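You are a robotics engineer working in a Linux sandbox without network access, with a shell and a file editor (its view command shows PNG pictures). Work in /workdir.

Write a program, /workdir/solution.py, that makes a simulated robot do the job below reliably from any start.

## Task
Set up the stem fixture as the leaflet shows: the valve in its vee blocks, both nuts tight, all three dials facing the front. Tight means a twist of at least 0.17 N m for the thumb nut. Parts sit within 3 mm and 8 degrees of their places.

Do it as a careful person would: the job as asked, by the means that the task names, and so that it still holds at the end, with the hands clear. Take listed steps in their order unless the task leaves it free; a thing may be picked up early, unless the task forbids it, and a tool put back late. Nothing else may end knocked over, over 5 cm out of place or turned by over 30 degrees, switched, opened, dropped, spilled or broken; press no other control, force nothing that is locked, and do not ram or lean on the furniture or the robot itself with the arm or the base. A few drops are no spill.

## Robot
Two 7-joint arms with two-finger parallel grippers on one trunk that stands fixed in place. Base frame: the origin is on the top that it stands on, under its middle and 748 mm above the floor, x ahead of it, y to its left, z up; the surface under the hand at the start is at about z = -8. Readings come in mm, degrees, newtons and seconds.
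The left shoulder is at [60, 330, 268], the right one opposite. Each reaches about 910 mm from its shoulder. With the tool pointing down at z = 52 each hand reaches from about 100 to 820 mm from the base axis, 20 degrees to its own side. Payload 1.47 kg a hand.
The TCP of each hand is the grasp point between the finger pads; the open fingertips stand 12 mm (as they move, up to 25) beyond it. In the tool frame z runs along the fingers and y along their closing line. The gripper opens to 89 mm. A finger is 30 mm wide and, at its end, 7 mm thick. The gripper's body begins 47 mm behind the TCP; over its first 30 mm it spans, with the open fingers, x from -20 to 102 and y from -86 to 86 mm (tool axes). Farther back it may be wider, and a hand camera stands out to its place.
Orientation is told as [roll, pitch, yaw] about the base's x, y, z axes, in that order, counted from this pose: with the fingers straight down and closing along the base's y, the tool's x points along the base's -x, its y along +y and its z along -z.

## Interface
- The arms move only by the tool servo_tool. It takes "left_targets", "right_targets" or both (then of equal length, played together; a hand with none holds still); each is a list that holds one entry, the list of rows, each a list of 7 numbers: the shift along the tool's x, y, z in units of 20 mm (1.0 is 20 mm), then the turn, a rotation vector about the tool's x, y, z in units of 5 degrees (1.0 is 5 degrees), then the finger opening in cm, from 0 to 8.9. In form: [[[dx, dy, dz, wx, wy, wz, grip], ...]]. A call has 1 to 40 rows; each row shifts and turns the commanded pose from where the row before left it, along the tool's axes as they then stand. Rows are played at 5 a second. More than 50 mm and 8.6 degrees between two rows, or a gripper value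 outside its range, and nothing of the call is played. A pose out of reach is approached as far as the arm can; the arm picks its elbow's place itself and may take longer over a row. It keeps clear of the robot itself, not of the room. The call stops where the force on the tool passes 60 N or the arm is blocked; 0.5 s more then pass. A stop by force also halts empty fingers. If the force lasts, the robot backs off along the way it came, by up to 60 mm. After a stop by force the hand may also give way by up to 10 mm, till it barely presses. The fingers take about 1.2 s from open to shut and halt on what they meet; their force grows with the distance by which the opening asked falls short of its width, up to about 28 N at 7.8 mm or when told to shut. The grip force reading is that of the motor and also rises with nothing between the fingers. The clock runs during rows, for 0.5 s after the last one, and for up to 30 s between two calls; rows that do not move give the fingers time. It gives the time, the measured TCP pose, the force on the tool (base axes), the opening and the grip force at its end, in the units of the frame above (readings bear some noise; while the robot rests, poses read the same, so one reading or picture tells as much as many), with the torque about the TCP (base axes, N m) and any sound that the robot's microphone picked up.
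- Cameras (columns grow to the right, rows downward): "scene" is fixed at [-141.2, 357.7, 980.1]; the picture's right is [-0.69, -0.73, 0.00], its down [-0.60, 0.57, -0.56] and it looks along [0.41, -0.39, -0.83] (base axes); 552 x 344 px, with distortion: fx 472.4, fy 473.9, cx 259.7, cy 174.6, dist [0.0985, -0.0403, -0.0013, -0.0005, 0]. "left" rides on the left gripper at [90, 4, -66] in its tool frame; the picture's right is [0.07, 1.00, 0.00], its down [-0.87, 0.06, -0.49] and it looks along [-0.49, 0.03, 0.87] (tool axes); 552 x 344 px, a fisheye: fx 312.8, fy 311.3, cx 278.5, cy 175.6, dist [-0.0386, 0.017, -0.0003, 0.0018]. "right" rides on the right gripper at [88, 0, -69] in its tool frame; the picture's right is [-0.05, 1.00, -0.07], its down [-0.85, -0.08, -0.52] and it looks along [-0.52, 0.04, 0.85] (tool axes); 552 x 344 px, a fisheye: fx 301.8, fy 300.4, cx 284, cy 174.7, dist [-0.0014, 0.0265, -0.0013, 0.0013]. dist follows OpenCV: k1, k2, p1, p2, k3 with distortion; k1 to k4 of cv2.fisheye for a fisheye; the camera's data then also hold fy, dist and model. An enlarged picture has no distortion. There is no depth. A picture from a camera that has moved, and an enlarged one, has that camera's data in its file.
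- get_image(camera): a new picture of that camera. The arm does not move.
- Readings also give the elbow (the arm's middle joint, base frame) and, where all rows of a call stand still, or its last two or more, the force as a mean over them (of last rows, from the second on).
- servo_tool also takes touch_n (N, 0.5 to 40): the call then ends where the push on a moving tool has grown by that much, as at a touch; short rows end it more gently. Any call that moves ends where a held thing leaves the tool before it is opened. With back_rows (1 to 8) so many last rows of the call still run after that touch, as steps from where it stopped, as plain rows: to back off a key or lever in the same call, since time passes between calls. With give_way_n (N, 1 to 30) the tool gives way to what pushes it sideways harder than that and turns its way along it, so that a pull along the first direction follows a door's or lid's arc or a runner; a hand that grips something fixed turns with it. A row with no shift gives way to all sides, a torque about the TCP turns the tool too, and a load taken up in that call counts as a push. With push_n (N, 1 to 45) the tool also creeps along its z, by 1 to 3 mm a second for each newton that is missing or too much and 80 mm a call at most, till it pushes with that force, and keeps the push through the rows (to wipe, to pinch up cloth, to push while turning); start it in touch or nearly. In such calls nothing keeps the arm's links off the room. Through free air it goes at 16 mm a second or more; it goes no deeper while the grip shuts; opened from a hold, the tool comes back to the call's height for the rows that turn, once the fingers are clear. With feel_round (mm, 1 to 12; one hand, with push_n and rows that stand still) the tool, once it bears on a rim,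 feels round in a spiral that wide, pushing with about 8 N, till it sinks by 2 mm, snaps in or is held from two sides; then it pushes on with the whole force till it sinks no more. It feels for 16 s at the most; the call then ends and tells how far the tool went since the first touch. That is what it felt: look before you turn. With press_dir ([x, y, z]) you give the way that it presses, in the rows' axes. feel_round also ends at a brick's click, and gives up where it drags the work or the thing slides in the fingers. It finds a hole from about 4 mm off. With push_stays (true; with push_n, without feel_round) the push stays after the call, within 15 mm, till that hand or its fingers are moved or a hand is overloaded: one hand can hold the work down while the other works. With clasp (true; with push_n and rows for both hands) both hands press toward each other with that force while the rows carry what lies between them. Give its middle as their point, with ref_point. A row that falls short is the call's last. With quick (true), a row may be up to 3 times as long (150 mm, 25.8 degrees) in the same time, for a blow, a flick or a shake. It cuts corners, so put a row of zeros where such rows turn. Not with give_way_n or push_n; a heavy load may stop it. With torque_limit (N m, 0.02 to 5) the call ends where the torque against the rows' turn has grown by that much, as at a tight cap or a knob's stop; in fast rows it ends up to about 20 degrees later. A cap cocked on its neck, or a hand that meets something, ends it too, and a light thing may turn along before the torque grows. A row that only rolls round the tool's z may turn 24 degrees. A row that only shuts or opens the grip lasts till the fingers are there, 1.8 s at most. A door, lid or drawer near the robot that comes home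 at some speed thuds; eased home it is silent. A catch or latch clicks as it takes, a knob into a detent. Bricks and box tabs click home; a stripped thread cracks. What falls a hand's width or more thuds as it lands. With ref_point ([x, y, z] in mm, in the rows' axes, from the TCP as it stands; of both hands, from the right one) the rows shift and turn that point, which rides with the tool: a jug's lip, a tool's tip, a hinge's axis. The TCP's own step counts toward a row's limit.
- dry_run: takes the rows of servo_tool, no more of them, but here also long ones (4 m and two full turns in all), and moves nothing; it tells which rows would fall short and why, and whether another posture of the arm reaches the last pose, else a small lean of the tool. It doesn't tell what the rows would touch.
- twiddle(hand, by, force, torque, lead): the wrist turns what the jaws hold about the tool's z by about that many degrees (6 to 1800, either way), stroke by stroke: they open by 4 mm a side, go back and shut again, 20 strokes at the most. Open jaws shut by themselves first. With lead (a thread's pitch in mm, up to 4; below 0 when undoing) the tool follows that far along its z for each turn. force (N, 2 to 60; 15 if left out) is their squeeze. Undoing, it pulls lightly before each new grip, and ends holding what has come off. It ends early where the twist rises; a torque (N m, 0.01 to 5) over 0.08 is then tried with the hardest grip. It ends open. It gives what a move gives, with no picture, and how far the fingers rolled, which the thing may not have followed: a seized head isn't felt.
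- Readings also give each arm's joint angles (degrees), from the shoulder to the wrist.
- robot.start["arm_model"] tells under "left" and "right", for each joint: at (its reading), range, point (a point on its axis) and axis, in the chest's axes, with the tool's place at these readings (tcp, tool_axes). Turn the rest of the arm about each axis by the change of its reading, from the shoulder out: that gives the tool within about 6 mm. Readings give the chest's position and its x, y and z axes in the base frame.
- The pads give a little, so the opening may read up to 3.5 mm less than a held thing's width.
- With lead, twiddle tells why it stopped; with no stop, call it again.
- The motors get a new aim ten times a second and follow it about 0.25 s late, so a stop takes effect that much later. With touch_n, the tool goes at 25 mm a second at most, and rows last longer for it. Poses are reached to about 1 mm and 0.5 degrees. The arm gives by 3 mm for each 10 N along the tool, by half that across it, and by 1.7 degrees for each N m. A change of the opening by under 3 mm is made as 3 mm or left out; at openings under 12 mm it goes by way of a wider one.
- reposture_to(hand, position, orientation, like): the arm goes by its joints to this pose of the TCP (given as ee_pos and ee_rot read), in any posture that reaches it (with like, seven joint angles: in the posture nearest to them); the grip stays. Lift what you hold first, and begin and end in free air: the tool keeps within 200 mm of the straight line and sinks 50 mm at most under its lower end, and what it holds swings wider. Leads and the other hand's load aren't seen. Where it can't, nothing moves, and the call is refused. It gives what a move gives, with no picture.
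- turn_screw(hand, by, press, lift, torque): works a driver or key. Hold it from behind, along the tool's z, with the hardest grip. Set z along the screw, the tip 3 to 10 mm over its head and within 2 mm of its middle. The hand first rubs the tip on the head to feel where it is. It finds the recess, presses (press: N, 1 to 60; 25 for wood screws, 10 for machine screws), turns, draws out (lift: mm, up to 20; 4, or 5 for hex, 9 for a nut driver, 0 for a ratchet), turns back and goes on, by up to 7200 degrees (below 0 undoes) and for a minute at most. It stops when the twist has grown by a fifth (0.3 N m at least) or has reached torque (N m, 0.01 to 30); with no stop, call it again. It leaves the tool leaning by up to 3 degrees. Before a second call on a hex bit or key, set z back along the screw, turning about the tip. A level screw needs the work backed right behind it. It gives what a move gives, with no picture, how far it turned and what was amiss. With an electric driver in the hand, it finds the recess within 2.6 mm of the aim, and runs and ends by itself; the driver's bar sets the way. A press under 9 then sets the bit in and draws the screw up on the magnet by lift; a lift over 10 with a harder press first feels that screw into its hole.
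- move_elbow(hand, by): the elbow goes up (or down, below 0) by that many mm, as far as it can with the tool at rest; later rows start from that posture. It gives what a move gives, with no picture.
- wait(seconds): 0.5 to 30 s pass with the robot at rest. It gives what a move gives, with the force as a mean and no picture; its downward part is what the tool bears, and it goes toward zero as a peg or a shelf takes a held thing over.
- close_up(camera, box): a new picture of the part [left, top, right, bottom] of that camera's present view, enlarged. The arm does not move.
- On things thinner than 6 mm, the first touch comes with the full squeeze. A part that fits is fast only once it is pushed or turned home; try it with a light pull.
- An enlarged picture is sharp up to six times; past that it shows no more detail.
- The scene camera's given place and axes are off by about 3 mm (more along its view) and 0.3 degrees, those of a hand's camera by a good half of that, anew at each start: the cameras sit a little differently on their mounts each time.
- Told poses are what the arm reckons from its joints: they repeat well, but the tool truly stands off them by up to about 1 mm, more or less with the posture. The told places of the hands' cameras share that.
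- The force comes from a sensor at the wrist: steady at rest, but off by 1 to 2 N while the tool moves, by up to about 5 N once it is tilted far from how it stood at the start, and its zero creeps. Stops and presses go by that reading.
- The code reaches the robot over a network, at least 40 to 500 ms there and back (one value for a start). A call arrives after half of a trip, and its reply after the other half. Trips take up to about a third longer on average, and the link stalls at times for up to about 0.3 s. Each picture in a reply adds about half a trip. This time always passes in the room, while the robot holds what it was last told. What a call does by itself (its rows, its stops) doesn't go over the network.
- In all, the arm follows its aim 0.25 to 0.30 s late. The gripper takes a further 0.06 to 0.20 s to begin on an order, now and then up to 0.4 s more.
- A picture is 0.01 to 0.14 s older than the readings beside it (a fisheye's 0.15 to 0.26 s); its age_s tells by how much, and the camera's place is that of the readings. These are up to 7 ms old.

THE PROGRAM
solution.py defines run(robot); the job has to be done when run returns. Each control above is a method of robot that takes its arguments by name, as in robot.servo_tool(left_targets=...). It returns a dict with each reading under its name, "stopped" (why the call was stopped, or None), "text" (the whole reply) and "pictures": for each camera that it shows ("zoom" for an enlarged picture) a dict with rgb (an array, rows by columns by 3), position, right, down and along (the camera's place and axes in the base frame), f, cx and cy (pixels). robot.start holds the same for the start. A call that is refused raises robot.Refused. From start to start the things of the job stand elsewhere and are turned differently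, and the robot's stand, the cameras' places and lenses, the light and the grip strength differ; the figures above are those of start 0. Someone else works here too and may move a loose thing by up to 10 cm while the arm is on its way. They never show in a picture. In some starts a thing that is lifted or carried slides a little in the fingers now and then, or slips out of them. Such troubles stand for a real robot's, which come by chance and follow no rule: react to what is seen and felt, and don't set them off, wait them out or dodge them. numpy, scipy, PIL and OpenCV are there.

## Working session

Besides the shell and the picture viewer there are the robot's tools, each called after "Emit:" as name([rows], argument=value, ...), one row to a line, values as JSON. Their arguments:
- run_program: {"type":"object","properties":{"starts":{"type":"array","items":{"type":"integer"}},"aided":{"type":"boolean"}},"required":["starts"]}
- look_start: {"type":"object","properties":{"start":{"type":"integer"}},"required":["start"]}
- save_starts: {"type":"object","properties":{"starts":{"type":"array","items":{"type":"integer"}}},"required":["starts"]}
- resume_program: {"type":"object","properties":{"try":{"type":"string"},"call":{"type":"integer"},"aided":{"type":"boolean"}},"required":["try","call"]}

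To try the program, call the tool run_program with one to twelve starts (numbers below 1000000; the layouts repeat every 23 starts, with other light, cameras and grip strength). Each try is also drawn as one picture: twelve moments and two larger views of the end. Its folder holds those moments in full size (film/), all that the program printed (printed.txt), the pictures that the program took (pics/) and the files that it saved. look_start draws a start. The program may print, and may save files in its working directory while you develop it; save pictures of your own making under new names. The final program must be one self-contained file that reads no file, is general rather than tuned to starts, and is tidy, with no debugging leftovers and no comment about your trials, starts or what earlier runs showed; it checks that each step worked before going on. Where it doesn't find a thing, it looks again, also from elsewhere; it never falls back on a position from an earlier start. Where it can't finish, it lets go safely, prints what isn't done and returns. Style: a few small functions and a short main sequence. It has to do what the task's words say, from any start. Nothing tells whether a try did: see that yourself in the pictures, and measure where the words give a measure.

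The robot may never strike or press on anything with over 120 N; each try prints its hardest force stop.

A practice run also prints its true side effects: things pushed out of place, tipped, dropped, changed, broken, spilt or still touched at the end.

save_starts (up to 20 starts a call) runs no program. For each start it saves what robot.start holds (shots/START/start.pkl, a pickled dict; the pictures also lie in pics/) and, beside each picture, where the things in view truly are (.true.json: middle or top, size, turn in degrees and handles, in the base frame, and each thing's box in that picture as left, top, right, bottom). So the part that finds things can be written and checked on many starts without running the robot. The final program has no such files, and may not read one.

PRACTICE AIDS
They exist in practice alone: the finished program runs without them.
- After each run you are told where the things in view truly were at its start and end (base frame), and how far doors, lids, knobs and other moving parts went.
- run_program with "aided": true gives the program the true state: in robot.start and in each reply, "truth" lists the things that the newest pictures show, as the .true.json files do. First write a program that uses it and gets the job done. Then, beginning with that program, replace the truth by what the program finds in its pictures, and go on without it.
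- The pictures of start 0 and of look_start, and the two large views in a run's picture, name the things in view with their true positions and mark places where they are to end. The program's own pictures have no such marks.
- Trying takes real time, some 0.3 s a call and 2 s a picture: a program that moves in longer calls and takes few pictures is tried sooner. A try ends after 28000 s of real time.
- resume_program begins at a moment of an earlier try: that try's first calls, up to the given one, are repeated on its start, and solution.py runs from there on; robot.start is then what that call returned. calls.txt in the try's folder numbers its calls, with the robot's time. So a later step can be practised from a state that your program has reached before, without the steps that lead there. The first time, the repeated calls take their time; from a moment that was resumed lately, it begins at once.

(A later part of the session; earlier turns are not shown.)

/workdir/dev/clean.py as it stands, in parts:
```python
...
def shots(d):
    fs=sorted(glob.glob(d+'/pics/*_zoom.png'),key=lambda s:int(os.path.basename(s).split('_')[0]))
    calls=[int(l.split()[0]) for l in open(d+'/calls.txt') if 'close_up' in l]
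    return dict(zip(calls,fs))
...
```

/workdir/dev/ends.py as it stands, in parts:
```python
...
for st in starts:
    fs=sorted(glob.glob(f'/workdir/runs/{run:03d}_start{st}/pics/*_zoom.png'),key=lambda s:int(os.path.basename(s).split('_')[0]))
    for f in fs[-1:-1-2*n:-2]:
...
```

View /workdir/pics/ends.png

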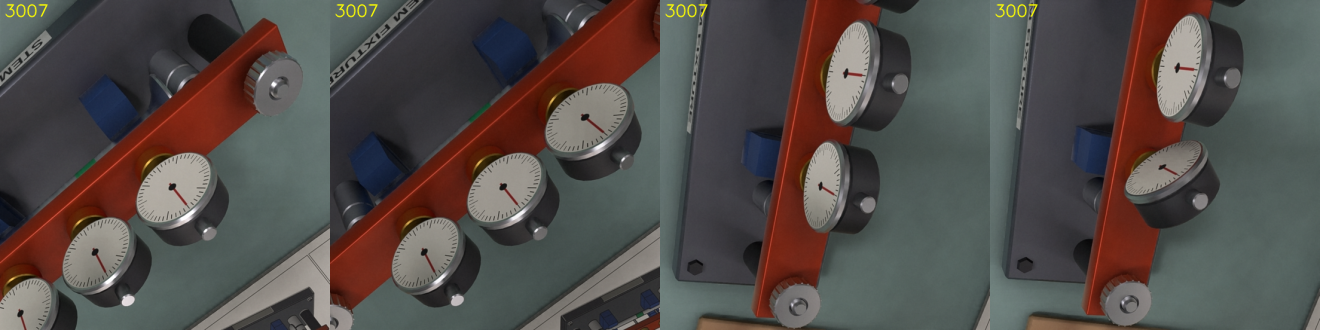

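Emit:
run_program(starts=[3012,3013,3014,3015,3016,3017,3018,3019,3020,3021,3022,3023])

```text
start 3012: the program ran to its end; ended at 9214 s after 5160 calls; force stops 0; side effects: none; picture: runs/055_start3012/film.png
truly, at the start (base frame, mm): vee block middle [367.0, 111.0, 9.0], turned 90.0 degrees; end stop middle [392.0, -67.0, 12.0], turned -92.0 degrees; spacer pillar middle [65.0, -41.0, 18.0], turned -18.0 degrees; vee block middle [263.0, 16.0, 9.0], turned -129.0 degrees; end stop middle [198.0, 200.0, 12.0], turned 72.0 degrees; spacer pillar middle [395.0, -227.0, 18.0], turned 48.0 degrees; gauge bridge middle [424.0, 88.0, -1.0], turned -84.0 degrees; setting valve middle [312.0, -441.0, 21.0], turned -108.0 degrees; gauge bush middle [347.0, -464.0, 10.0], turned 151.0 degrees; dial gauge middle [440.0, -271.0, 2.0], turned -77.0 degrees; gauge bush middle [440.0, -595.0, 3.0], turned 105.0 degrees; dial gauge middle [411.0, -529.0, 10.0], turned -138.0 degrees; gauge bush middle [344.0, -408.0, 10.0], turned 94.0 degrees; dial gauge middle [212.0, -438.0, 2.0], turned 169.0 degrees; thumb nut middle [160.0, 234.0, 0.0], turned -62.0 degrees; thumb nut middle [327.0, 267.0, 0.0], turned 69.0 degrees
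truly, at the end (base frame, mm): vee block middle [319.0, -215.0, 28.0], turned -87.0 degrees; end stop middle [313.0, -92.0, 31.0], turned 1.0 degrees; spacer pillar middle [322.0, -276.0, 37.0], turned 11.0 degrees; vee block middle [315.0, -128.0, 28.0], turned -87.0 degrees; end stop middle [320.0, -240.0, 31.0], turned 17.0 degrees; spacer pillar middle [312.0, -66.0, 37.0], turned 133.0 degrees; gauge bridge middle [318.0, -172.0, 67.0], turned -87.0 degrees; setting valve middle [317.0, -167.0, 40.0], turned -89.0 degrees; gauge bush middle [347.0, -464.0, 10.0], turned 151.0 degrees; dial gauge middle [440.0, -271.0, 2.0], turned -77.0 degrees; gauge bush middle [440.0, -595.0, 3.0], turned 105.0 degrees; dial gauge middle [411.0, -529.0, 10.0], turned -138.0 degrees; gauge bush middle [344.0, -409.0, 10.0], turned 94.0 degrees; dial gauge middle [212.0, -438.0, 2.0], turned 169.0 degrees; thumb nut middle [312.0, -66.0, 94.0], turned 40.0 degrees; thumb nut middle [312.0, -67.0, 80.0], turned -35.0 degrees
Not done: nut, nut, bush, bush, bush, dial, dial, dial (no nut is to be found).

start 3013: the program ran to its end; ended at 8458 s after 4322 calls; force stops 0; side effects: none; picture: runs/055_start3013/film.png
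truly, at the start (base frame, mm): vee block middle [266.0, 415.0, 8.0], turned -97.0 degrees; end stop middle [509.0, 274.0, 11.0], turned -79.0 degrees; spacer pillar middle [273.0, 158.0, 17.0], turned -9.0 degrees; vee block middle [318.0, 98.0, 8.0], turned -71.0 degrees; end stop middle [242.0, 42.0, 11.0], turned 67.0 degrees; spacer pillar middle [189.0, 171.0, 17.0], turned 163.0 degrees; gauge bridge middle [443.0, 99.0, -2.0], turned -74.0 degrees; setting valve middle [291.0, -403.0, 20.0], turned -92.0 degrees; gauge bush middle [484.0, -202.0, 1.0], turned -180.0 degrees; dial gauge middle [362.0, -221.0, 1.0], turned 61.0 degrees; gauge bush middle [306.0, -226.0, 1.0], turned -104.0 degrees; dial gauge middle [204.0, -85.0, 1.0], turned 113.0 degrees; gauge bush middle [251.0, -157.0, 1.0], turned -40.0 degrees; dial gauge middle [429.0, -546.0, 1.0], turned -72.0 degrees; thumb nut middle [223.0, 340.0, -1.0], turned -143.0 degrees; thumb nut middle [284.0, 237.0, -1.0], turned 113.0 degrees
truly, at the end (base frame, mm): vee block middle [321.0, -99.0, 27.0], turned 92.0 degrees; end stop middle [316.0, 23.0, 30.0], turned -140.0 degrees; spacer pillar middle [316.0, 48.0, 36.0], turned -38.0 degrees; vee block middle [318.0, -13.0, 27.0], turned -88.0 degrees; end stop middle [321.0, -124.0, 30.0], turned 137.0 degrees; spacer pillar middle [322.0, -161.0, 36.0], turned 151.0 degrees; gauge bridge middle [319.0, -56.0, 66.0], turned -88.0 degrees; setting valve middle [319.0, -49.0, 39.0], turned 2.0 degrees; gauge bush middle [317.0, -13.0, 71.0], turned -83.0 degrees; dial gauge middle [317.0, -13.0, 85.0], turned -88.0 degrees; gauge bush middle [319.0, -56.0, 71.0], turned -83.0 degrees; dial gauge middle [320.0, -99.0, 85.0], turned -89.0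 degrees; gauge bush middle [321.0, -99.0, 71.0], turned -176.0 degrees; dial gauge middle [319.0, -56.0, 85.0], turned -89.0 degrees; thumb nut middle [322.0, -161.0, 79.0], turned 151.0 degrees; thumb nut middle [315.0, 49.0, 79.0], turned 48.0 degrees

start 3014: the program ran to its end; ended at 2011 s after 850 calls; force stops 0; side effects: none; picture: runs/055_start3014/film.png
truly, at the start (base frame, mm): vee block middle [222.0, 224.0, 6.0], turned -99.0 degrees; end stop middle [375.0, 105.0, 9.0], turned -50.0 degrees; spacer pillar middle [361.0, 34.0, 15.0], turned 14.0 degrees; vee block middle [371.0, 187.0, 6.0], turned -112.0 degrees; end stop middle [387.0, 47.0, -1.0], turned -152.0 degrees; spacer pillar middle [224.0, 74.0, 15.0], turned 131.0 degrees; gauge bridge middle [574.0, 410.0, -4.0], turned 48.0 degrees; setting valve middle [270.0, -281.0, 18.0], turned -66.0 degrees; gauge bush middle [385.0, -65.0, -1.0], turned 138.0 degrees; dial gauge middle [428.0, -3.0, 4.0], turned -163.0 degrees; gauge bush middle [80.0, -158.0, -1.0], turned -54.0 degrees; dial gauge middle [494.0, -174.0, 4.0], turned -115.0 degrees; gauge bush middle [453.0, -104.0, -1.0], turned 78.0 degrees; dial gauge middle [209.0, -146.0, -1.0], turned -61.0 degrees; thumb nut middle [242.0, 399.0, -3.0], turned -122.0 degrees; thumb nut middle [290.0, 335.0, -3.0], turned -57.0 degrees
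truly, at the end (base frame, mm): vee block middle [289.0, -27.0, 25.0], turned -94.0 degrees; end stop middle [299.0, 95.0, 28.0], turned -98.0 degrees; spacer pillar middle [283.0, -88.0, 34.0], turned 23.0 degrees; vee block middle [296.0, 59.0, 25.0], turned -94.0 degrees; end stop middle [286.0, -51.0, 28.0], turned -109.0 degrees; spacer pillar middle [301.0, 121.0, 34.0], turned 127.0 degrees; gauge bridge middle [293.0, 16.0, 64.0], turned -95.0 degrees; setting valve middle [293.0, 21.0, 37.0], turned -4.0 degrees; gauge bush middle [293.0, 17.0, 69.0], turned 162.0 degrees; dial gauge middle [297.0, 59.0, 83.0], turned -95.0 degrees; gauge bush middle [290.0, -27.0, 69.0], turned -56.0 degrees; dial gauge middle [293.0, 17.0, 83.0], turned -95.0 degrees; gauge bush middle [297.0, 60.0, 69.0], turned 116.0 degrees; dial gauge middle [289.0, -27.0, 83.0], turned -95.0 degrees; thumb nut middle [301.0, 121.0, 77.0], turned 82.0 degrees; thumb nut middle [283.0, -88.0, 77.0], turned 116.0 degrees

start 3015: the program ran to its end; ended at 1744 s after 757 calls; force stops 0; side effects: none; picture: runs/055_start3015/film.png
truly, at the start (base frame, mm): vee block middle [265.0, 102.0, 15.0], turned -81.0 degrees; end stop middle [443.0, -39.0, 17.0], turned 149.0 degrees; spacer pillar middle [353.0, 192.0, 24.0], turned -114.0 degrees; vee block middle [389.0, -44.0, 15.0], turned -38.0 degrees; end stop middle [162.0, 152.0, 17.0], turned 76.0 degrees; spacer pillar middle [133.0, 95.0, 24.0], turned -84.0 degrees; gauge bridge middle [482.0, 352.0, 4.0], turned 124.0 degrees; setting valve middle [233.0, -424.0, 27.0], turned -112.0 degrees; gauge bush middle [473.0, 13.0, 8.0], turned 29.0 degrees; dial gauge middle [373.0, -94.0, 21.0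], turned 20.0 degrees; gauge bush middle [466.0, -435.0, 8.0], turned -170.0 degrees; dial gauge middle [434.0, -303.0, 7.0], turned 167.0 degrees; gauge bush middle [339.0, -322.0, 16.0], turned -98.0 degrees; dial gauge middle [421.0, -241.0, 7.0], turned -117.0 degrees; thumb nut middle [234.0, 194.0, 5.0], turned -94.0 degrees; thumb nut middle [454.0, 140.0, 5.0], turned 59.0 degrees
truly, at the end (base frame, mm): vee block middle [312.0, -61.0, 34.0], turned -90.0 degrees; end stop middle [313.0, -23.0, 37.0], turned -165.0 degrees; spacer pillar middle [314.0, 3.0, 44.0], turned -175.0 degrees; vee block middle [312.0, -152.0, 34.0], turned 90.0 degrees; end stop middle [312.0, -178.0, 37.0], turned 46.0 degrees; spacer pillar middle [312.0, -217.0, 44.0], turned -50.0 degrees; gauge bridge middle [313.0, -106.0, 76.0], turned 90.0 degrees; setting valve middle [312.0, -100.0, 47.0], turned 0.0 degrees; gauge bush middle [313.0, -152.0, 81.0], turned 56.0 degrees; dial gauge middle [312.0, -106.0, 96.0], turned -90.0 degrees; gauge bush middle [314.0, -60.0, 81.0], turned -70.0 degrees; dial gauge middle [313.0, -60.0, 96.0], turned -90.0 degrees; gauge bush middle [313.0, -105.0, 81.0], turned -63.0 degrees; dial gauge middle [312.0, -151.0, 96.0], turned -91.0 degrees; thumb nut middle [311.0, -216.0, 89.0], turned 20.0 degrees; thumb nut middle [313.0, 4.0, 89.0], turned 158.0 degrees

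start 3016: the program ran to its end; ended at 2372 s after 925 calls; force stops 0; side effects: none; picture: runs/055_start3016/film.png
truly, at the start (base frame, mm): vee block middle [179.0, 154.0, 15.0], turned -107.0 degrees; end stop middle [194.0, 266.0, 18.0], turned -97.0 degrees; spacer pillar middle [287.0, 404.0, 24.0], turned 50.0 degrees; vee block middle [471.0, 165.0, 15.0], turned -71.0 degrees; end stop middle [454.0, 234.0, 18.0], turned 8.0 degrees; spacer pillar middle [109.0, 55.0, 24.0], turned -9.0 degrees; gauge bridge middle [494.0, 320.0, 5.0], turned -178.0 degrees; setting valve middle [289.0, -276.0, 27.0], turned -115.0 degrees; gauge bush middle [404.0, -270.0, 16.0], turned 96.0 degrees; dial gauge middle [259.0, -192.0, 13.0], turned 74.0 degrees; gauge bush middle [513.0, -285.0, 8.0], turned -6.0 degrees; dial gauge middle [446.0, -91.0, 13.0], turned 41.0 degrees; gauge bush middle [280.0, -444.0, 8.0], turned 86.0 degrees; dial gauge middle [177.0, -279.0, 13.0], turned -145.0 degrees; thumb nut middle [220.0, 298.0, 6.0], turned -81.0 degrees; thumb nut middle [358.0, 426.0, 6.0], turned 152.0 degrees
truly, at the end (base frame, mm): vee block middle [312.0, -12.0, 34.0], turned -92.0 degrees; end stop middle [311.0, -37.0, 37.0], turned -166.0 degrees; spacer pillar middle [317.0, 136.0, 43.0], turned -26.0 degrees; vee block middle [315.0, 74.0, 34.0], turned -92.0 degrees; end stop middle [316.0, 110.0, 37.0], turned -52.0 degrees; spacer pillar middle [311.0, -74.0, 43.0], turned -99.0 degrees; gauge bridge middle [313.0, 31.0, 73.0], turned 88.0 degrees; setting valve middle [314.0, 38.0, 46.0], turned -2.0 degrees; gauge bush middle [312.0, -12.0, 78.0], turned 163.0 degrees; dial gauge middle [315.0, 74.0, 93.0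], turned -92.0 degrees; gauge bush middle [313.0, 32.0, 78.0], turned 56.0 degrees; dial gauge middle [313.0, 31.0, 93.0], turned -91.0 degrees; gauge bush middle [315.0, 74.0, 78.0], turned 172.0 degrees; dial gauge middle [312.0, -12.0, 93.0], turned -91.0 degrees; thumb nut middle [310.0, -74.0, 86.0], turned 78.0 degrees; thumb nut middle [317.0, 135.0, 86.0], turned 84.0 degrees

start 3017: the program ran to its end; ended at 1758 s after 788 calls; force stops 0; side effects: none; picture: runs/055_start3017/film.png
truly, at the start (base frame, mm): vee block middle [113.0, 84.0, 6.0], turned -60.0 degrees; end stop middle [153.0, 254.0, 9.0], turned -128.0 degrees; spacer pillar middle [227.0, 325.0, 15.0], turned 32.0 degrees; vee block middle [292.0, 108.0, 6.0], turned -126.0 degrees; end stop middle [417.0, 114.0, 9.0], turned -75.0 degrees; spacer pillar middle [346.0, 78.0, 15.0], turned 74.0 degrees; gauge bridge middle [480.0, 179.0, -4.0], turned 170.0 degrees; setting valve middle [297.0, -419.0, 18.0], turned 7.0 degrees; gauge bush middle [231.0, -240.0, 0.0], turned -120.0 degrees; dial gauge middle [389.0, -254.0, 4.0], turned -92.0 degrees; gauge bush middle [392.0, -54.0, 0.0], turned 148.0 degrees; dial gauge middle [175.0, -458.0, 4.0], turned 19.0 degrees; gauge bush middle [228.0, -106.0, -1.0], turned -96.0 degrees; dial gauge middle [484.0, -122.0, -1.0], turned 143.0 degrees; thumb nut middle [143.0, 171.0, -3.0], turned -77.0 degrees; thumb nut middle [291.0, 275.0, -3.0], turned -49.0 degrees
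truly, at the end (base frame, mm): vee block middle [310.0, -128.0, 25.0], turned -86.0 degrees; end stop middle [311.0, -153.0, 28.0], turned -169.0 degrees; spacer pillar middle [314.0, -190.0, 34.0], turned -23.0 degrees; vee block middle [304.0, -42.0, 25.0], turned -86.0 degrees; end stop middle [301.0, -6.0, 28.0], turned -117.0 degrees; spacer pillar middle [300.0, 20.0, 34.0], turned 32.0 degrees; gauge bridge middle [307.0, -85.0, 65.0], turned 94.0 degrees; setting valve middle [307.0, -80.0, 37.0], turned 4.0 degrees; gauge bush middle [304.0, -42.0, 69.0], turned -131.0 degrees; dial gauge middle [306.0, -86.0, 84.0], turned -86.0 degrees; gauge bush middle [306.0, -85.0, 70.0], turned 158.0 degrees; dial gauge middle [310.0, -128.0, 84.0], turned -86.0 degrees; gauge bush middle [310.0, -128.0, 69.0], turned -173.0 degrees; dial gauge middle [304.0, -41.0, 84.0], turned -86.0 degrees; thumb nut middle [313.0, -190.0, 77.0], turned 8.0 degrees; thumb nut middle [300.0, 20.0, 77.0], turned -36.0 degrees

start 3018: the program ran to its end; ended at 1512 s after 717 calls; force stops 0; side effects: none; picture: runs/055_start3018/film.png
truly, at the start (base frame, mm): vee block middle [163.0, 281.0, 10.0], turned 53.0 degrees; end stop middle [291.0, 474.0, 12.0], turned 170.0 degrees; spacer pillar middle [492.0, 426.0, 19.0], turned 154.0 degrees; vee block middle [410.0, 260.0, 10.0], turned -136.0 degrees; end stop middle [446.0, 144.0, 12.0], turned 88.0 degrees; spacer pillar middle [222.0, 101.0, 19.0], turned 33.0 degrees; gauge bridge middle [487.0, 207.0, -1.0], turned 88.0 degrees; setting valve middle [234.0, -120.0, 21.0], turned -132.0 degrees; gauge bush middle [549.0, -72.0, 3.0], turned 39.0 degrees; dial gauge middle [438.0,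 184.0, 3.0], turned 176.0 degrees; gauge bush middle [261.0, 7.0, 3.0], turned 166.0 degrees; dial gauge middle [174.0, 47.0, 3.0], turned -140.0 degrees; gauge bush middle [101.0, 116.0, 3.0], turned -57.0 degrees; dial gauge middle [359.0, -269.0, 10.0], turned -52.0 degrees; thumb nut middle [455.0, 574.0, 1.0], turned -53.0 degrees; thumb nut middle [412.0, 537.0, 1.0], turned 27.0 degrees
truly, at the end (base frame, mm): vee block middle [325.0, 141.0, 28.0], turned -95.0 degrees; end stop middle [337.0, 262.0, 31.0], turned 61.0 degrees; spacer pillar middle [318.0, 79.0, 37.0], turned 92.0 degrees; vee block middle [333.0, 226.0, 28.0], turned 85.0 degrees; end stop middle [322.0, 116.0, 31.0], turned 21.0 degrees; spacer pillar middle [340.0, 288.0, 37.0], turned 151.0 degrees; gauge bridge middle [329.0, 184.0, 67.0], turned 84.0 degrees; setting valve middle [329.0, 189.0, 40.0], turned -79.0 degrees; gauge bush middle [333.0, 227.0, 72.0], turned -12.0 degrees; dial gauge middle [329.0, 184.0, 86.0], turned -96.0 degrees; gauge bush middle [330.0, 184.0, 72.0], turned -146.0 degrees; dial gauge middle [333.0, 227.0, 86.0], turned -96.0 degrees; gauge bush middle [325.0, 141.0, 72.0], turned -46.0 degrees; dial gauge middle [324.0, 142.0, 86.0], turned -96.0 degrees; thumb nut middle [318.0, 80.0, 80.0], turned -70.0 degrees; thumb nut middle [339.0, 287.0, 80.0], turned 60.0 degrees

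start 3019: the program ran to its end; ended at 1581 s after 707 calls; force stops 0; side effects: none; picture: runs/055_start3019/film.png
truly, at the start (base frame, mm): vee block middle [248.0, 142.0, 7.0], turned -85.0 degrees; end stop middle [238.0, 41.0, 10.0], turned 57.0 degrees; spacer pillar middle [200.0, 350.0, 16.0], turned -78.0 degrees; vee block middle [244.0, 179.0, 7.0], turned -79.0 degrees; end stop middle [246.0, -109.0, 10.0], turned -165.0 degrees; spacer pillar middle [364.0, 283.0, 16.0], turned -31.0 degrees; gauge bridge middle [408.0, 56.0, -3.0], turned 81.0 degrees; setting valve middle [305.0, -340.0, 19.0], turned -110.0 degrees; gauge bush middle [345.0, -345.0, 8.0], turned -30.0 degrees; dial gauge middle [380.0, -136.0, 0.0], turned -153.0 degrees; gauge bush middle [234.0, -218.0, 1.0], turned -26.0 degrees; dial gauge middle [372.0, -488.0, 5.0], turned 26.0 degrees; gauge bush middle [501.0, -214.0, 1.0], turned -100.0 degrees; dial gauge middle [470.0, -58.0, 0.0], turned 0.0 degrees; thumb nut middle [208.0, 295.0, -2.0], turned -36.0 degrees; thumb nut middle [316.0, 273.0, -2.0], turned 167.0 degrees
truly, at the end (base frame, mm): vee block middle [296.0, 2.0, 26.0], turned -86.0 degrees; end stop middle [294.0, 37.0, 29.0], turned 91.0 degrees; spacer pillar middle [307.0, -144.0, 35.0], turned -148.0 degrees; vee block middle [302.0, -83.0, 26.0], turned 94.0 degrees; end stop middle [304.0, -108.0, 29.0], turned -83.0 degrees; spacer pillar middle [293.0, 62.0, 35.0], turned -87.0 degrees; gauge bridge middle [300.0, -40.0, 65.0], turned 94.0 degrees; setting valve middle [299.0, -34.0, 38.0], turned -99.0 degrees; gauge bush middle [300.0, -40.0, 69.0], turned 14.0 degrees; dial gauge middle [302.0, -83.0, 84.0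], turned -86.0 degrees; gauge bush middle [297.0, 2.0, 69.0], turned 24.0 degrees; dial gauge middle [300.0, -40.0, 84.0], turned -86.0 degrees; gauge bush middle [302.0, -83.0, 69.0], turned 122.0 degrees; dial gauge middle [297.0, 2.0, 84.0], turned -86.0 degrees; thumb nut middle [306.0, -144.0, 77.0], turned 57.0 degrees; thumb nut middle [293.0, 63.0, 77.0], turned -128.0 degrees

start 3020: the program ran to its end; ended at 1826 s after 769 calls; force stops 0; side effects: none; picture: runs/055_start3020/film.png
truly, at the start (base frame, mm): vee block middle [439.0, -100.0, 13.0], turned 24.0 degrees; end stop middle [383.0, 7.0, 16.0], turned -77.0 degrees; spacer pillar middle [202.0, 275.0, 22.0], turned -4.0 degrees; vee block middle [327.0, 3.0, 13.0], turned -126.0 degrees; end stop middle [246.0, 138.0, 16.0], turned -145.0 degrees; spacer pillar middle [215.0, -105.0, 22.0], turned 170.0 degrees; gauge bridge middle [444.0, 263.0, 2.0], turned -72.0 degrees; setting valve middle [263.0, -490.0, 25.0], turned -116.0 degrees; gauge bush middle [235.0, -585.0, 14.0], turned 157.0 degrees; dial gauge middle [186.0, -467.0, 10.0], turned -152.0 degrees; gauge bush middle [296.0, -572.0, 14.0], turned 144.0 degrees; dial gauge middle [499.0, -494.0, 5.0], turned 60.0 degrees; gauge bush middle [415.0, -670.0, 6.0], turned -147.0 degrees; dial gauge middle [349.0, -270.0, 25.0], turned -32.0 degrees; thumb nut middle [367.0, 87.0, 3.0], turned -88.0 degrees; thumb nut middle [340.0, 170.0, 3.0], turned -72.0 degrees
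truly, at the end (base frame, mm): vee block middle [300.0, -236.0, 32.0], turned -91.0 degrees; end stop middle [302.0, -107.0, 35.0], turned -33.0 degrees; spacer pillar middle [299.0, -302.0, 42.0], turned 84.0 degrees; vee block middle [301.0, -145.0, 32.0], turned -91.0 degrees; end stop middle [300.0, -263.0, 35.0], turned -166.0 degrees; spacer pillar middle [303.0, -81.0, 42.0], turned -161.0 degrees; gauge bridge middle [301.0, -190.0, 74.0], turned -91.0 degrees; setting valve middle [301.0, -184.0, 45.0], turned -1.0 degrees; gauge bush middle [301.0, -190.0, 79.0], turned -116.0 degrees; dial gauge middle [301.0, -190.0, 94.0], turned -90.0 degrees; gauge bush middle [302.0, -145.0, 79.0], turned -106.0 degrees; dial gauge middle [300.0, -236.0, 95.0], turned -91.0 degrees; gauge bush middle [300.0, -236.0, 79.0], turned -34.0 degrees; dial gauge middle [302.0, -145.0, 94.0], turned -91.0 degrees; thumb nut middle [300.0, -302.0, 87.0], turned 34.0 degrees; thumb nut middle [302.0, -80.0, 87.0], turned 129.0 degrees

start 3021: the program ran to its end; ended at 2737 s after 1341 calls; force stops 0; side effects: none; picture: runs/055_start3021/film.png
truly, at the start (base frame, mm): vee block middle [217.0, -47.0, 11.0], turned -96.0 degrees; end stop middle [209.0, 223.0, 14.0], turned -177.0 degrees; spacer pillar middle [226.0, 322.0, 20.0], turned 92.0 degrees; vee block middle [194.0, 16.0, 11.0], turned -125.0 degrees; end stop middle [447.0, -180.0, 14.0], turned 50.0 degrees; spacer pillar middle [510.0, 163.0, 20.0], turned 46.0 degrees; gauge bridge middle [476.0, 51.0, 1.0], turned 175.0 degrees; setting valve middle [194.0, -473.0, 23.0], turned -117.0 degrees; gauge bush middle [464.0, -502.0, 4.0], turned -5.0 degrees; dial gauge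 middle [162.0, -308.0, 4.0], turned 62.0 degrees; gauge bush middle [90.0, -231.0, 4.0], turned 82.0 degrees; dial gauge middle [415.0, -297.0, 4.0], turned -91.0 degrees; gauge bush middle [390.0, -230.0, 4.0], turned 171.0 degrees; dial gauge middle [290.0, -533.0, 12.0], turned -154.0 degrees; thumb nut middle [169.0, 152.0, 2.0], turned -104.0 degrees; thumb nut middle [299.0, 185.0, 2.0], turned -102.0 degrees
truly, at the end (base frame, mm): vee block middle [279.0, -210.0, 30.0], turned -95.0 degrees; end stop middle [277.0, -234.0, 33.0], turned 155.0 degrees; spacer pillar middle [294.0, -59.0, 40.0], turned 10.0 degrees; vee block middle [287.0, -121.0, 30.0], turned -95.0 degrees; end stop middle [291.0, -84.0, 33.0], turned 69.0 degrees; spacer pillar middle [273.0, -274.0, 40.0], turned -86.0 degrees; gauge bridge middle [283.0, -165.0, 71.0], turned -96.0 degrees; setting valve middle [283.0, -158.0, 43.0], turned -5.0 degrees; gauge bush middle [287.0, -121.0, 76.0], turned 81.0 degrees; dial gauge middle [279.0, -209.0, 91.0], turned -96.0 degrees; gauge bush middle [279.0, -209.0, 76.0], turned 46.0 degrees; dial gauge middle [287.0, -121.0, 91.0], turned -95.0 degrees; gauge bush middle [283.0, -165.0, 76.0], turned -178.0 degrees; dial gauge middle [283.0, -165.0, 91.0], turned -96.0 degrees; thumb nut middle [273.0, -273.0, 84.0], turned 129.0 degrees; thumb nut middle [293.0, -58.0, 84.0], turned -156.0 degrees

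start 3022: the simulator could not run this start; take another

start 3023: the program ran to its end; ended at 1565 s after 692 calls; force stops 0; side effects: none; picture: runs/055_start3023/film.png
truly, at the start (base frame, mm): vee block middle [178.0, 4.0, 10.0], turned -114.0 degrees; end stop middle [447.0, -23.0, 13.0], turned -15.0 degrees; spacer pillar middle [229.0, 231.0, 19.0], turned 136.0 degrees; vee block middle [282.0, 145.0, 10.0], turned -51.0 degrees; end stop middle [44.0, 141.0, 13.0], turned 142.0 degrees; spacer pillar middle [461.0, 77.0, 19.0], turned -63.0 degrees; gauge bridge middle [432.0, 265.0, -1.0], turned -102.0 degrees; setting valve middle [211.0, -477.0, 22.0], turned -116.0 degrees; gauge bush middle [206.0, -164.0, 3.0], turned 171.0 degrees; dial gauge middle [379.0, -504.0, 48.0], turned -80.0 degrees; gauge bush middle [455.0, -488.0, 3.0], turned 111.0 degrees; dial gauge middle [458.0, -141.0, 3.0], turned -125.0 degrees; gauge bush middle [381.0, -213.0, 3.0], turned -102.0 degrees; dial gauge middle [526.0, -485.0, 3.0], turned 82.0 degrees; thumb nut middle [264.0, 180.0, 1.0], turned -29.0 degrees; thumb nut middle [303.0, 198.0, 1.0], turned -57.0 degrees
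truly, at the end (base frame, mm): vee block middle [293.0, -74.0, 29.0], turned -89.0 degrees; end stop middle [293.0, -37.0, 32.0], turned 48.0 degrees; spacer pillar middle [296.0, -226.0, 38.0], turned 167.0 degrees; vee block middle [294.0, -163.0, 29.0], turned -89.0 degrees; end stop middle [295.0, -189.0, 32.0], turned -82.0 degrees; spacer pillar middle [292.0, -11.0, 38.0], turned -33.0 degrees; gauge bridge middle [295.0, -119.0, 70.0], turned 91.0 degrees; setting valve middle [293.0, -113.0, 42.0], turned 1.0 degrees; gauge bush middle [296.0, -163.0, 75.0], turned -106.0 degrees; dial gauge middle [295.0, -119.0, 90.0], turned -90.0 degrees; gauge bush middle [294.0, -74.0, 75.0], turned -158.0 degrees; dial gauge middle [295.0, -163.0, 90.0], turned -89.0 degrees; gauge bush middle [295.0, -119.0, 75.0], turned -69.0 degrees; dial gauge middle [294.0, -74.0, 90.0], turned -89.0 degrees; thumb nut middle [296.0, -226.0, 83.0], turned 73.0 degrees; thumb nut middle [292.0, -11.0, 83.0], turned -40.0 degrees
```

```bash
cd /workdir && for s in 3012 3013 3021 3016; do echo $s $(grep twiddle runs/055_start$s/calls.txt | awk '{printf "%s@%d ",$1,$2}'); done; for s in $(seq 3013 3023); do cat runs/055_start$s/printed.txt 2>/dev/null; done; ls runs/055_start3012/pics | head -8; ls runs/055_start3012/pics | wc -l; cat > dev/span.py <<'E'
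import glob,os,sys,cv2,numpy as np
run,st,a,b=map(int,sys.argv[1:5]); out=sys.argv[5]
d=f'/workdir/runs/{run:03d}_start{st}'
calls=[l.split() for l in open(d+'/calls.txt') if 'close_up' in l]
fs=sorted(glob.glob(d+'/pics/*_zoom.png'),key=lambda s:int(os.path.basename(s).split('_')[0]))
print(len(calls),len(fs))
if len(fs)==len(calls)+1: fs=fs[1:]
sel=[(c,f) for c,f in zip(calls,fs) if a<=float(c[1])<=b]
sel=[sel[i] for i in np.unique(np.linspace(0,len(sel)-1,30).round().astype(int))]
tiles=[]
for c,f in sel:
    im=cv2.imread(f); k=240/max(im.shape[:2]); im=cv2.resize(im,None,fx=k,fy=k,interpolation=cv2.INTER_AREA)
    t=np.zeros((240,240,3),np.uint8); t[:im.shape[0],:im.shape[1]]=im[:240,:240]
    cv2.putText(t,f'{os.path.basename(f)[:4]} c{c[0]} t{c[1]}',(3,14),0,.45,(0,255,255),1,cv2.LINE_AA); tiles.append(t)
while len(tiles)%6: tiles.append(np.zeros((240,240,3),np.uint8))
cv2.imwrite(out,np.vstack([np.hstack(tiles[i:i+6]) for i in range(0,len(tiles),6)]))
E
python3 dev/span.py 55 3012 650 1900 pics/a.png; python3 dev/span.py 55 3013 200 8400 pics/b.png
```

```text
3012
3013 350@591 351@653 352@687 353@702 393@825 394@887 395@933 396@949
3021 534@928 535@990 536@1048 537@1066 576@1186 577@1247 578@1305 579@1317
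3016 372@825 373@884 374@927 491@1226 492@1296 493@1360 494@1380 495@1398
000_left.json
000_left.png
000_right.json
000_right.png
000_scene.json
000_scene.png
019_zoom.json
019_zoom.png
2586
1290 1290
1007 1007
```

View /workdir/pics/a.png

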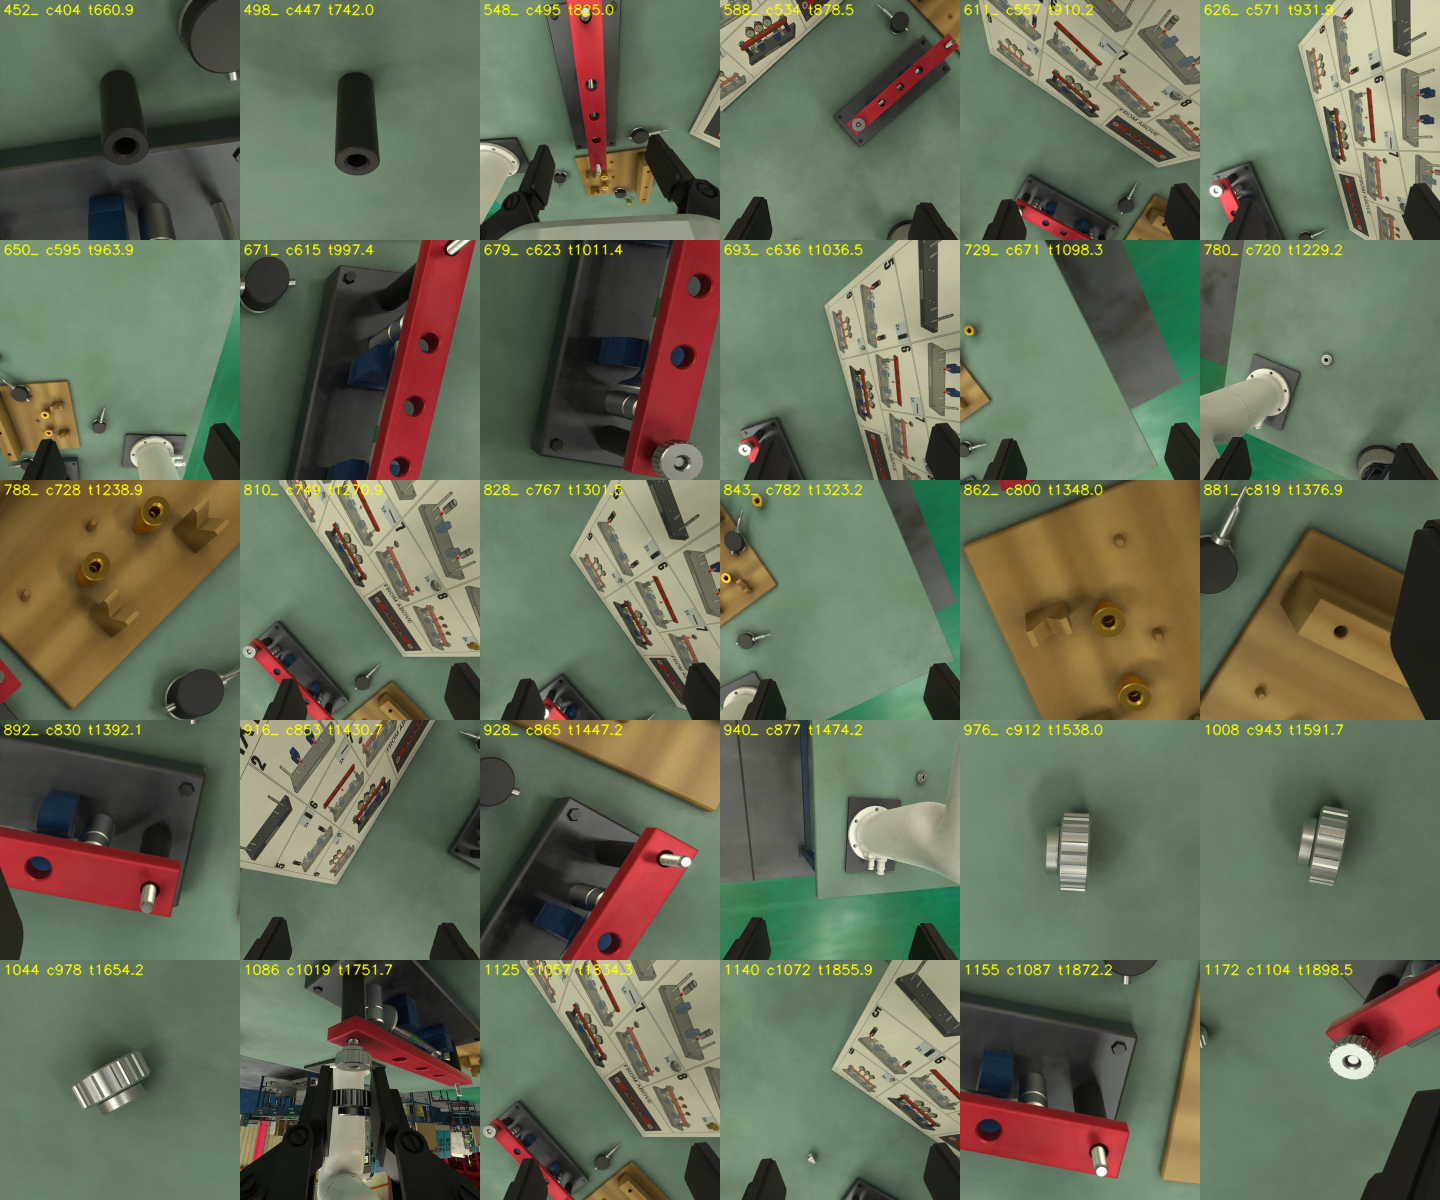

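View /workdir/runs/055_start3013/film.png

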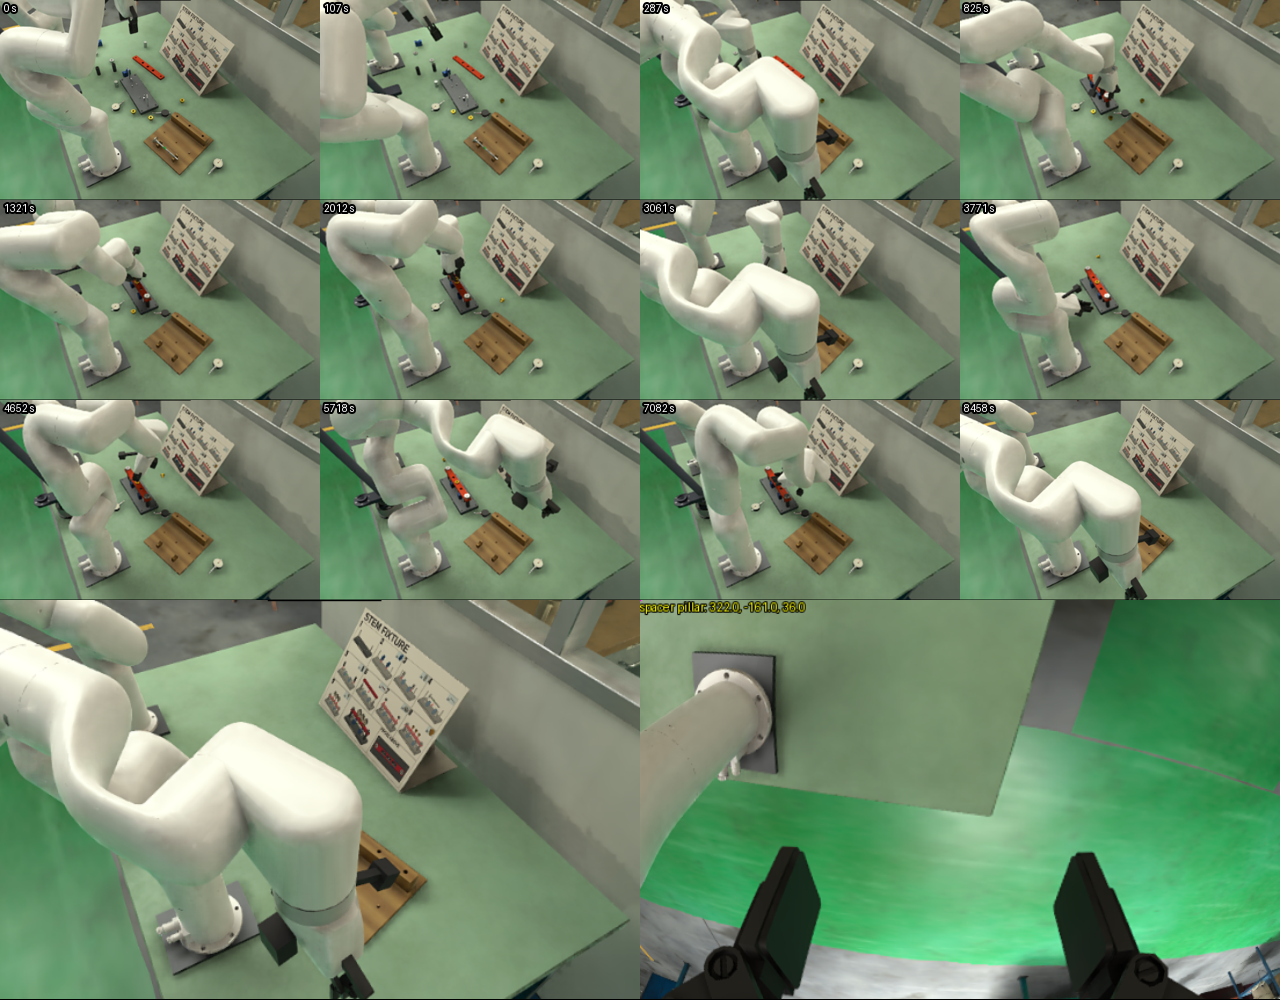

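```bash
cd /workdir && python3 dev/span.py 55 3012 780 880 pics/a.png; sed -n 478,530p runs/055_start3012/calls.txt | awk '{printf "%s@%s:%s  ",$1,$2,$4}'; python3 dev/span.py 55 3013 950 1750 pics/b.png
```

```text
1290 1290
478@797.8:wait  479@797.9:close_up  480@800.5:servo_tool  481@801.4:servo_tool  482@804.5:servo_tool  483@805.8:servo_tool  484@807.3:servo_tool  485@807.5:dry_run  486@810.9:servo_tool  487@812.0:wait  488@812.2:close_up  489@814.4:servo_tool  490@819.1:servo_tool  491@820.4:servo_tool  492@822.0:servo_tool  493@823.7:servo_tool  494@824.9:wait  495@825.0:close_up  496@826.3:dry_run  497@830.8:servo_tool  498@832.6:servo_tool  499@832.8:dry_run  500@833.0:dry_run  501@833.2:dry_run  502@837.5:servo_tool  503@838.6:wait  504@838.7:close_up  505@840.6:servo_tool  506@841.5:servo_tool  507@844.6:servo_tool  508@846.1:servo_tool  509@847.8:servo_tool  510@848.0:dry_run  511@851.6:servo_tool  512@852.8:wait  513@852.9:close_up  514@854.0:servo_tool  515@857.3:servo_tool  516@858.6:servo_tool  517@859.7:wait  518@859.9:close_up  519@860.9:servo_tool  520@862.1:servo_tool  521@864.0:servo_tool  522@865.1:wait  523@865.3:close_up  524@866.3:servo_tool  525@869.8:servo_tool  526@871.0:servo_tool  527@871.9:servo_tool  528@872.1:dry_run  529@873.2:servo_tool  530@873.4:dry_run  1007 1007
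```

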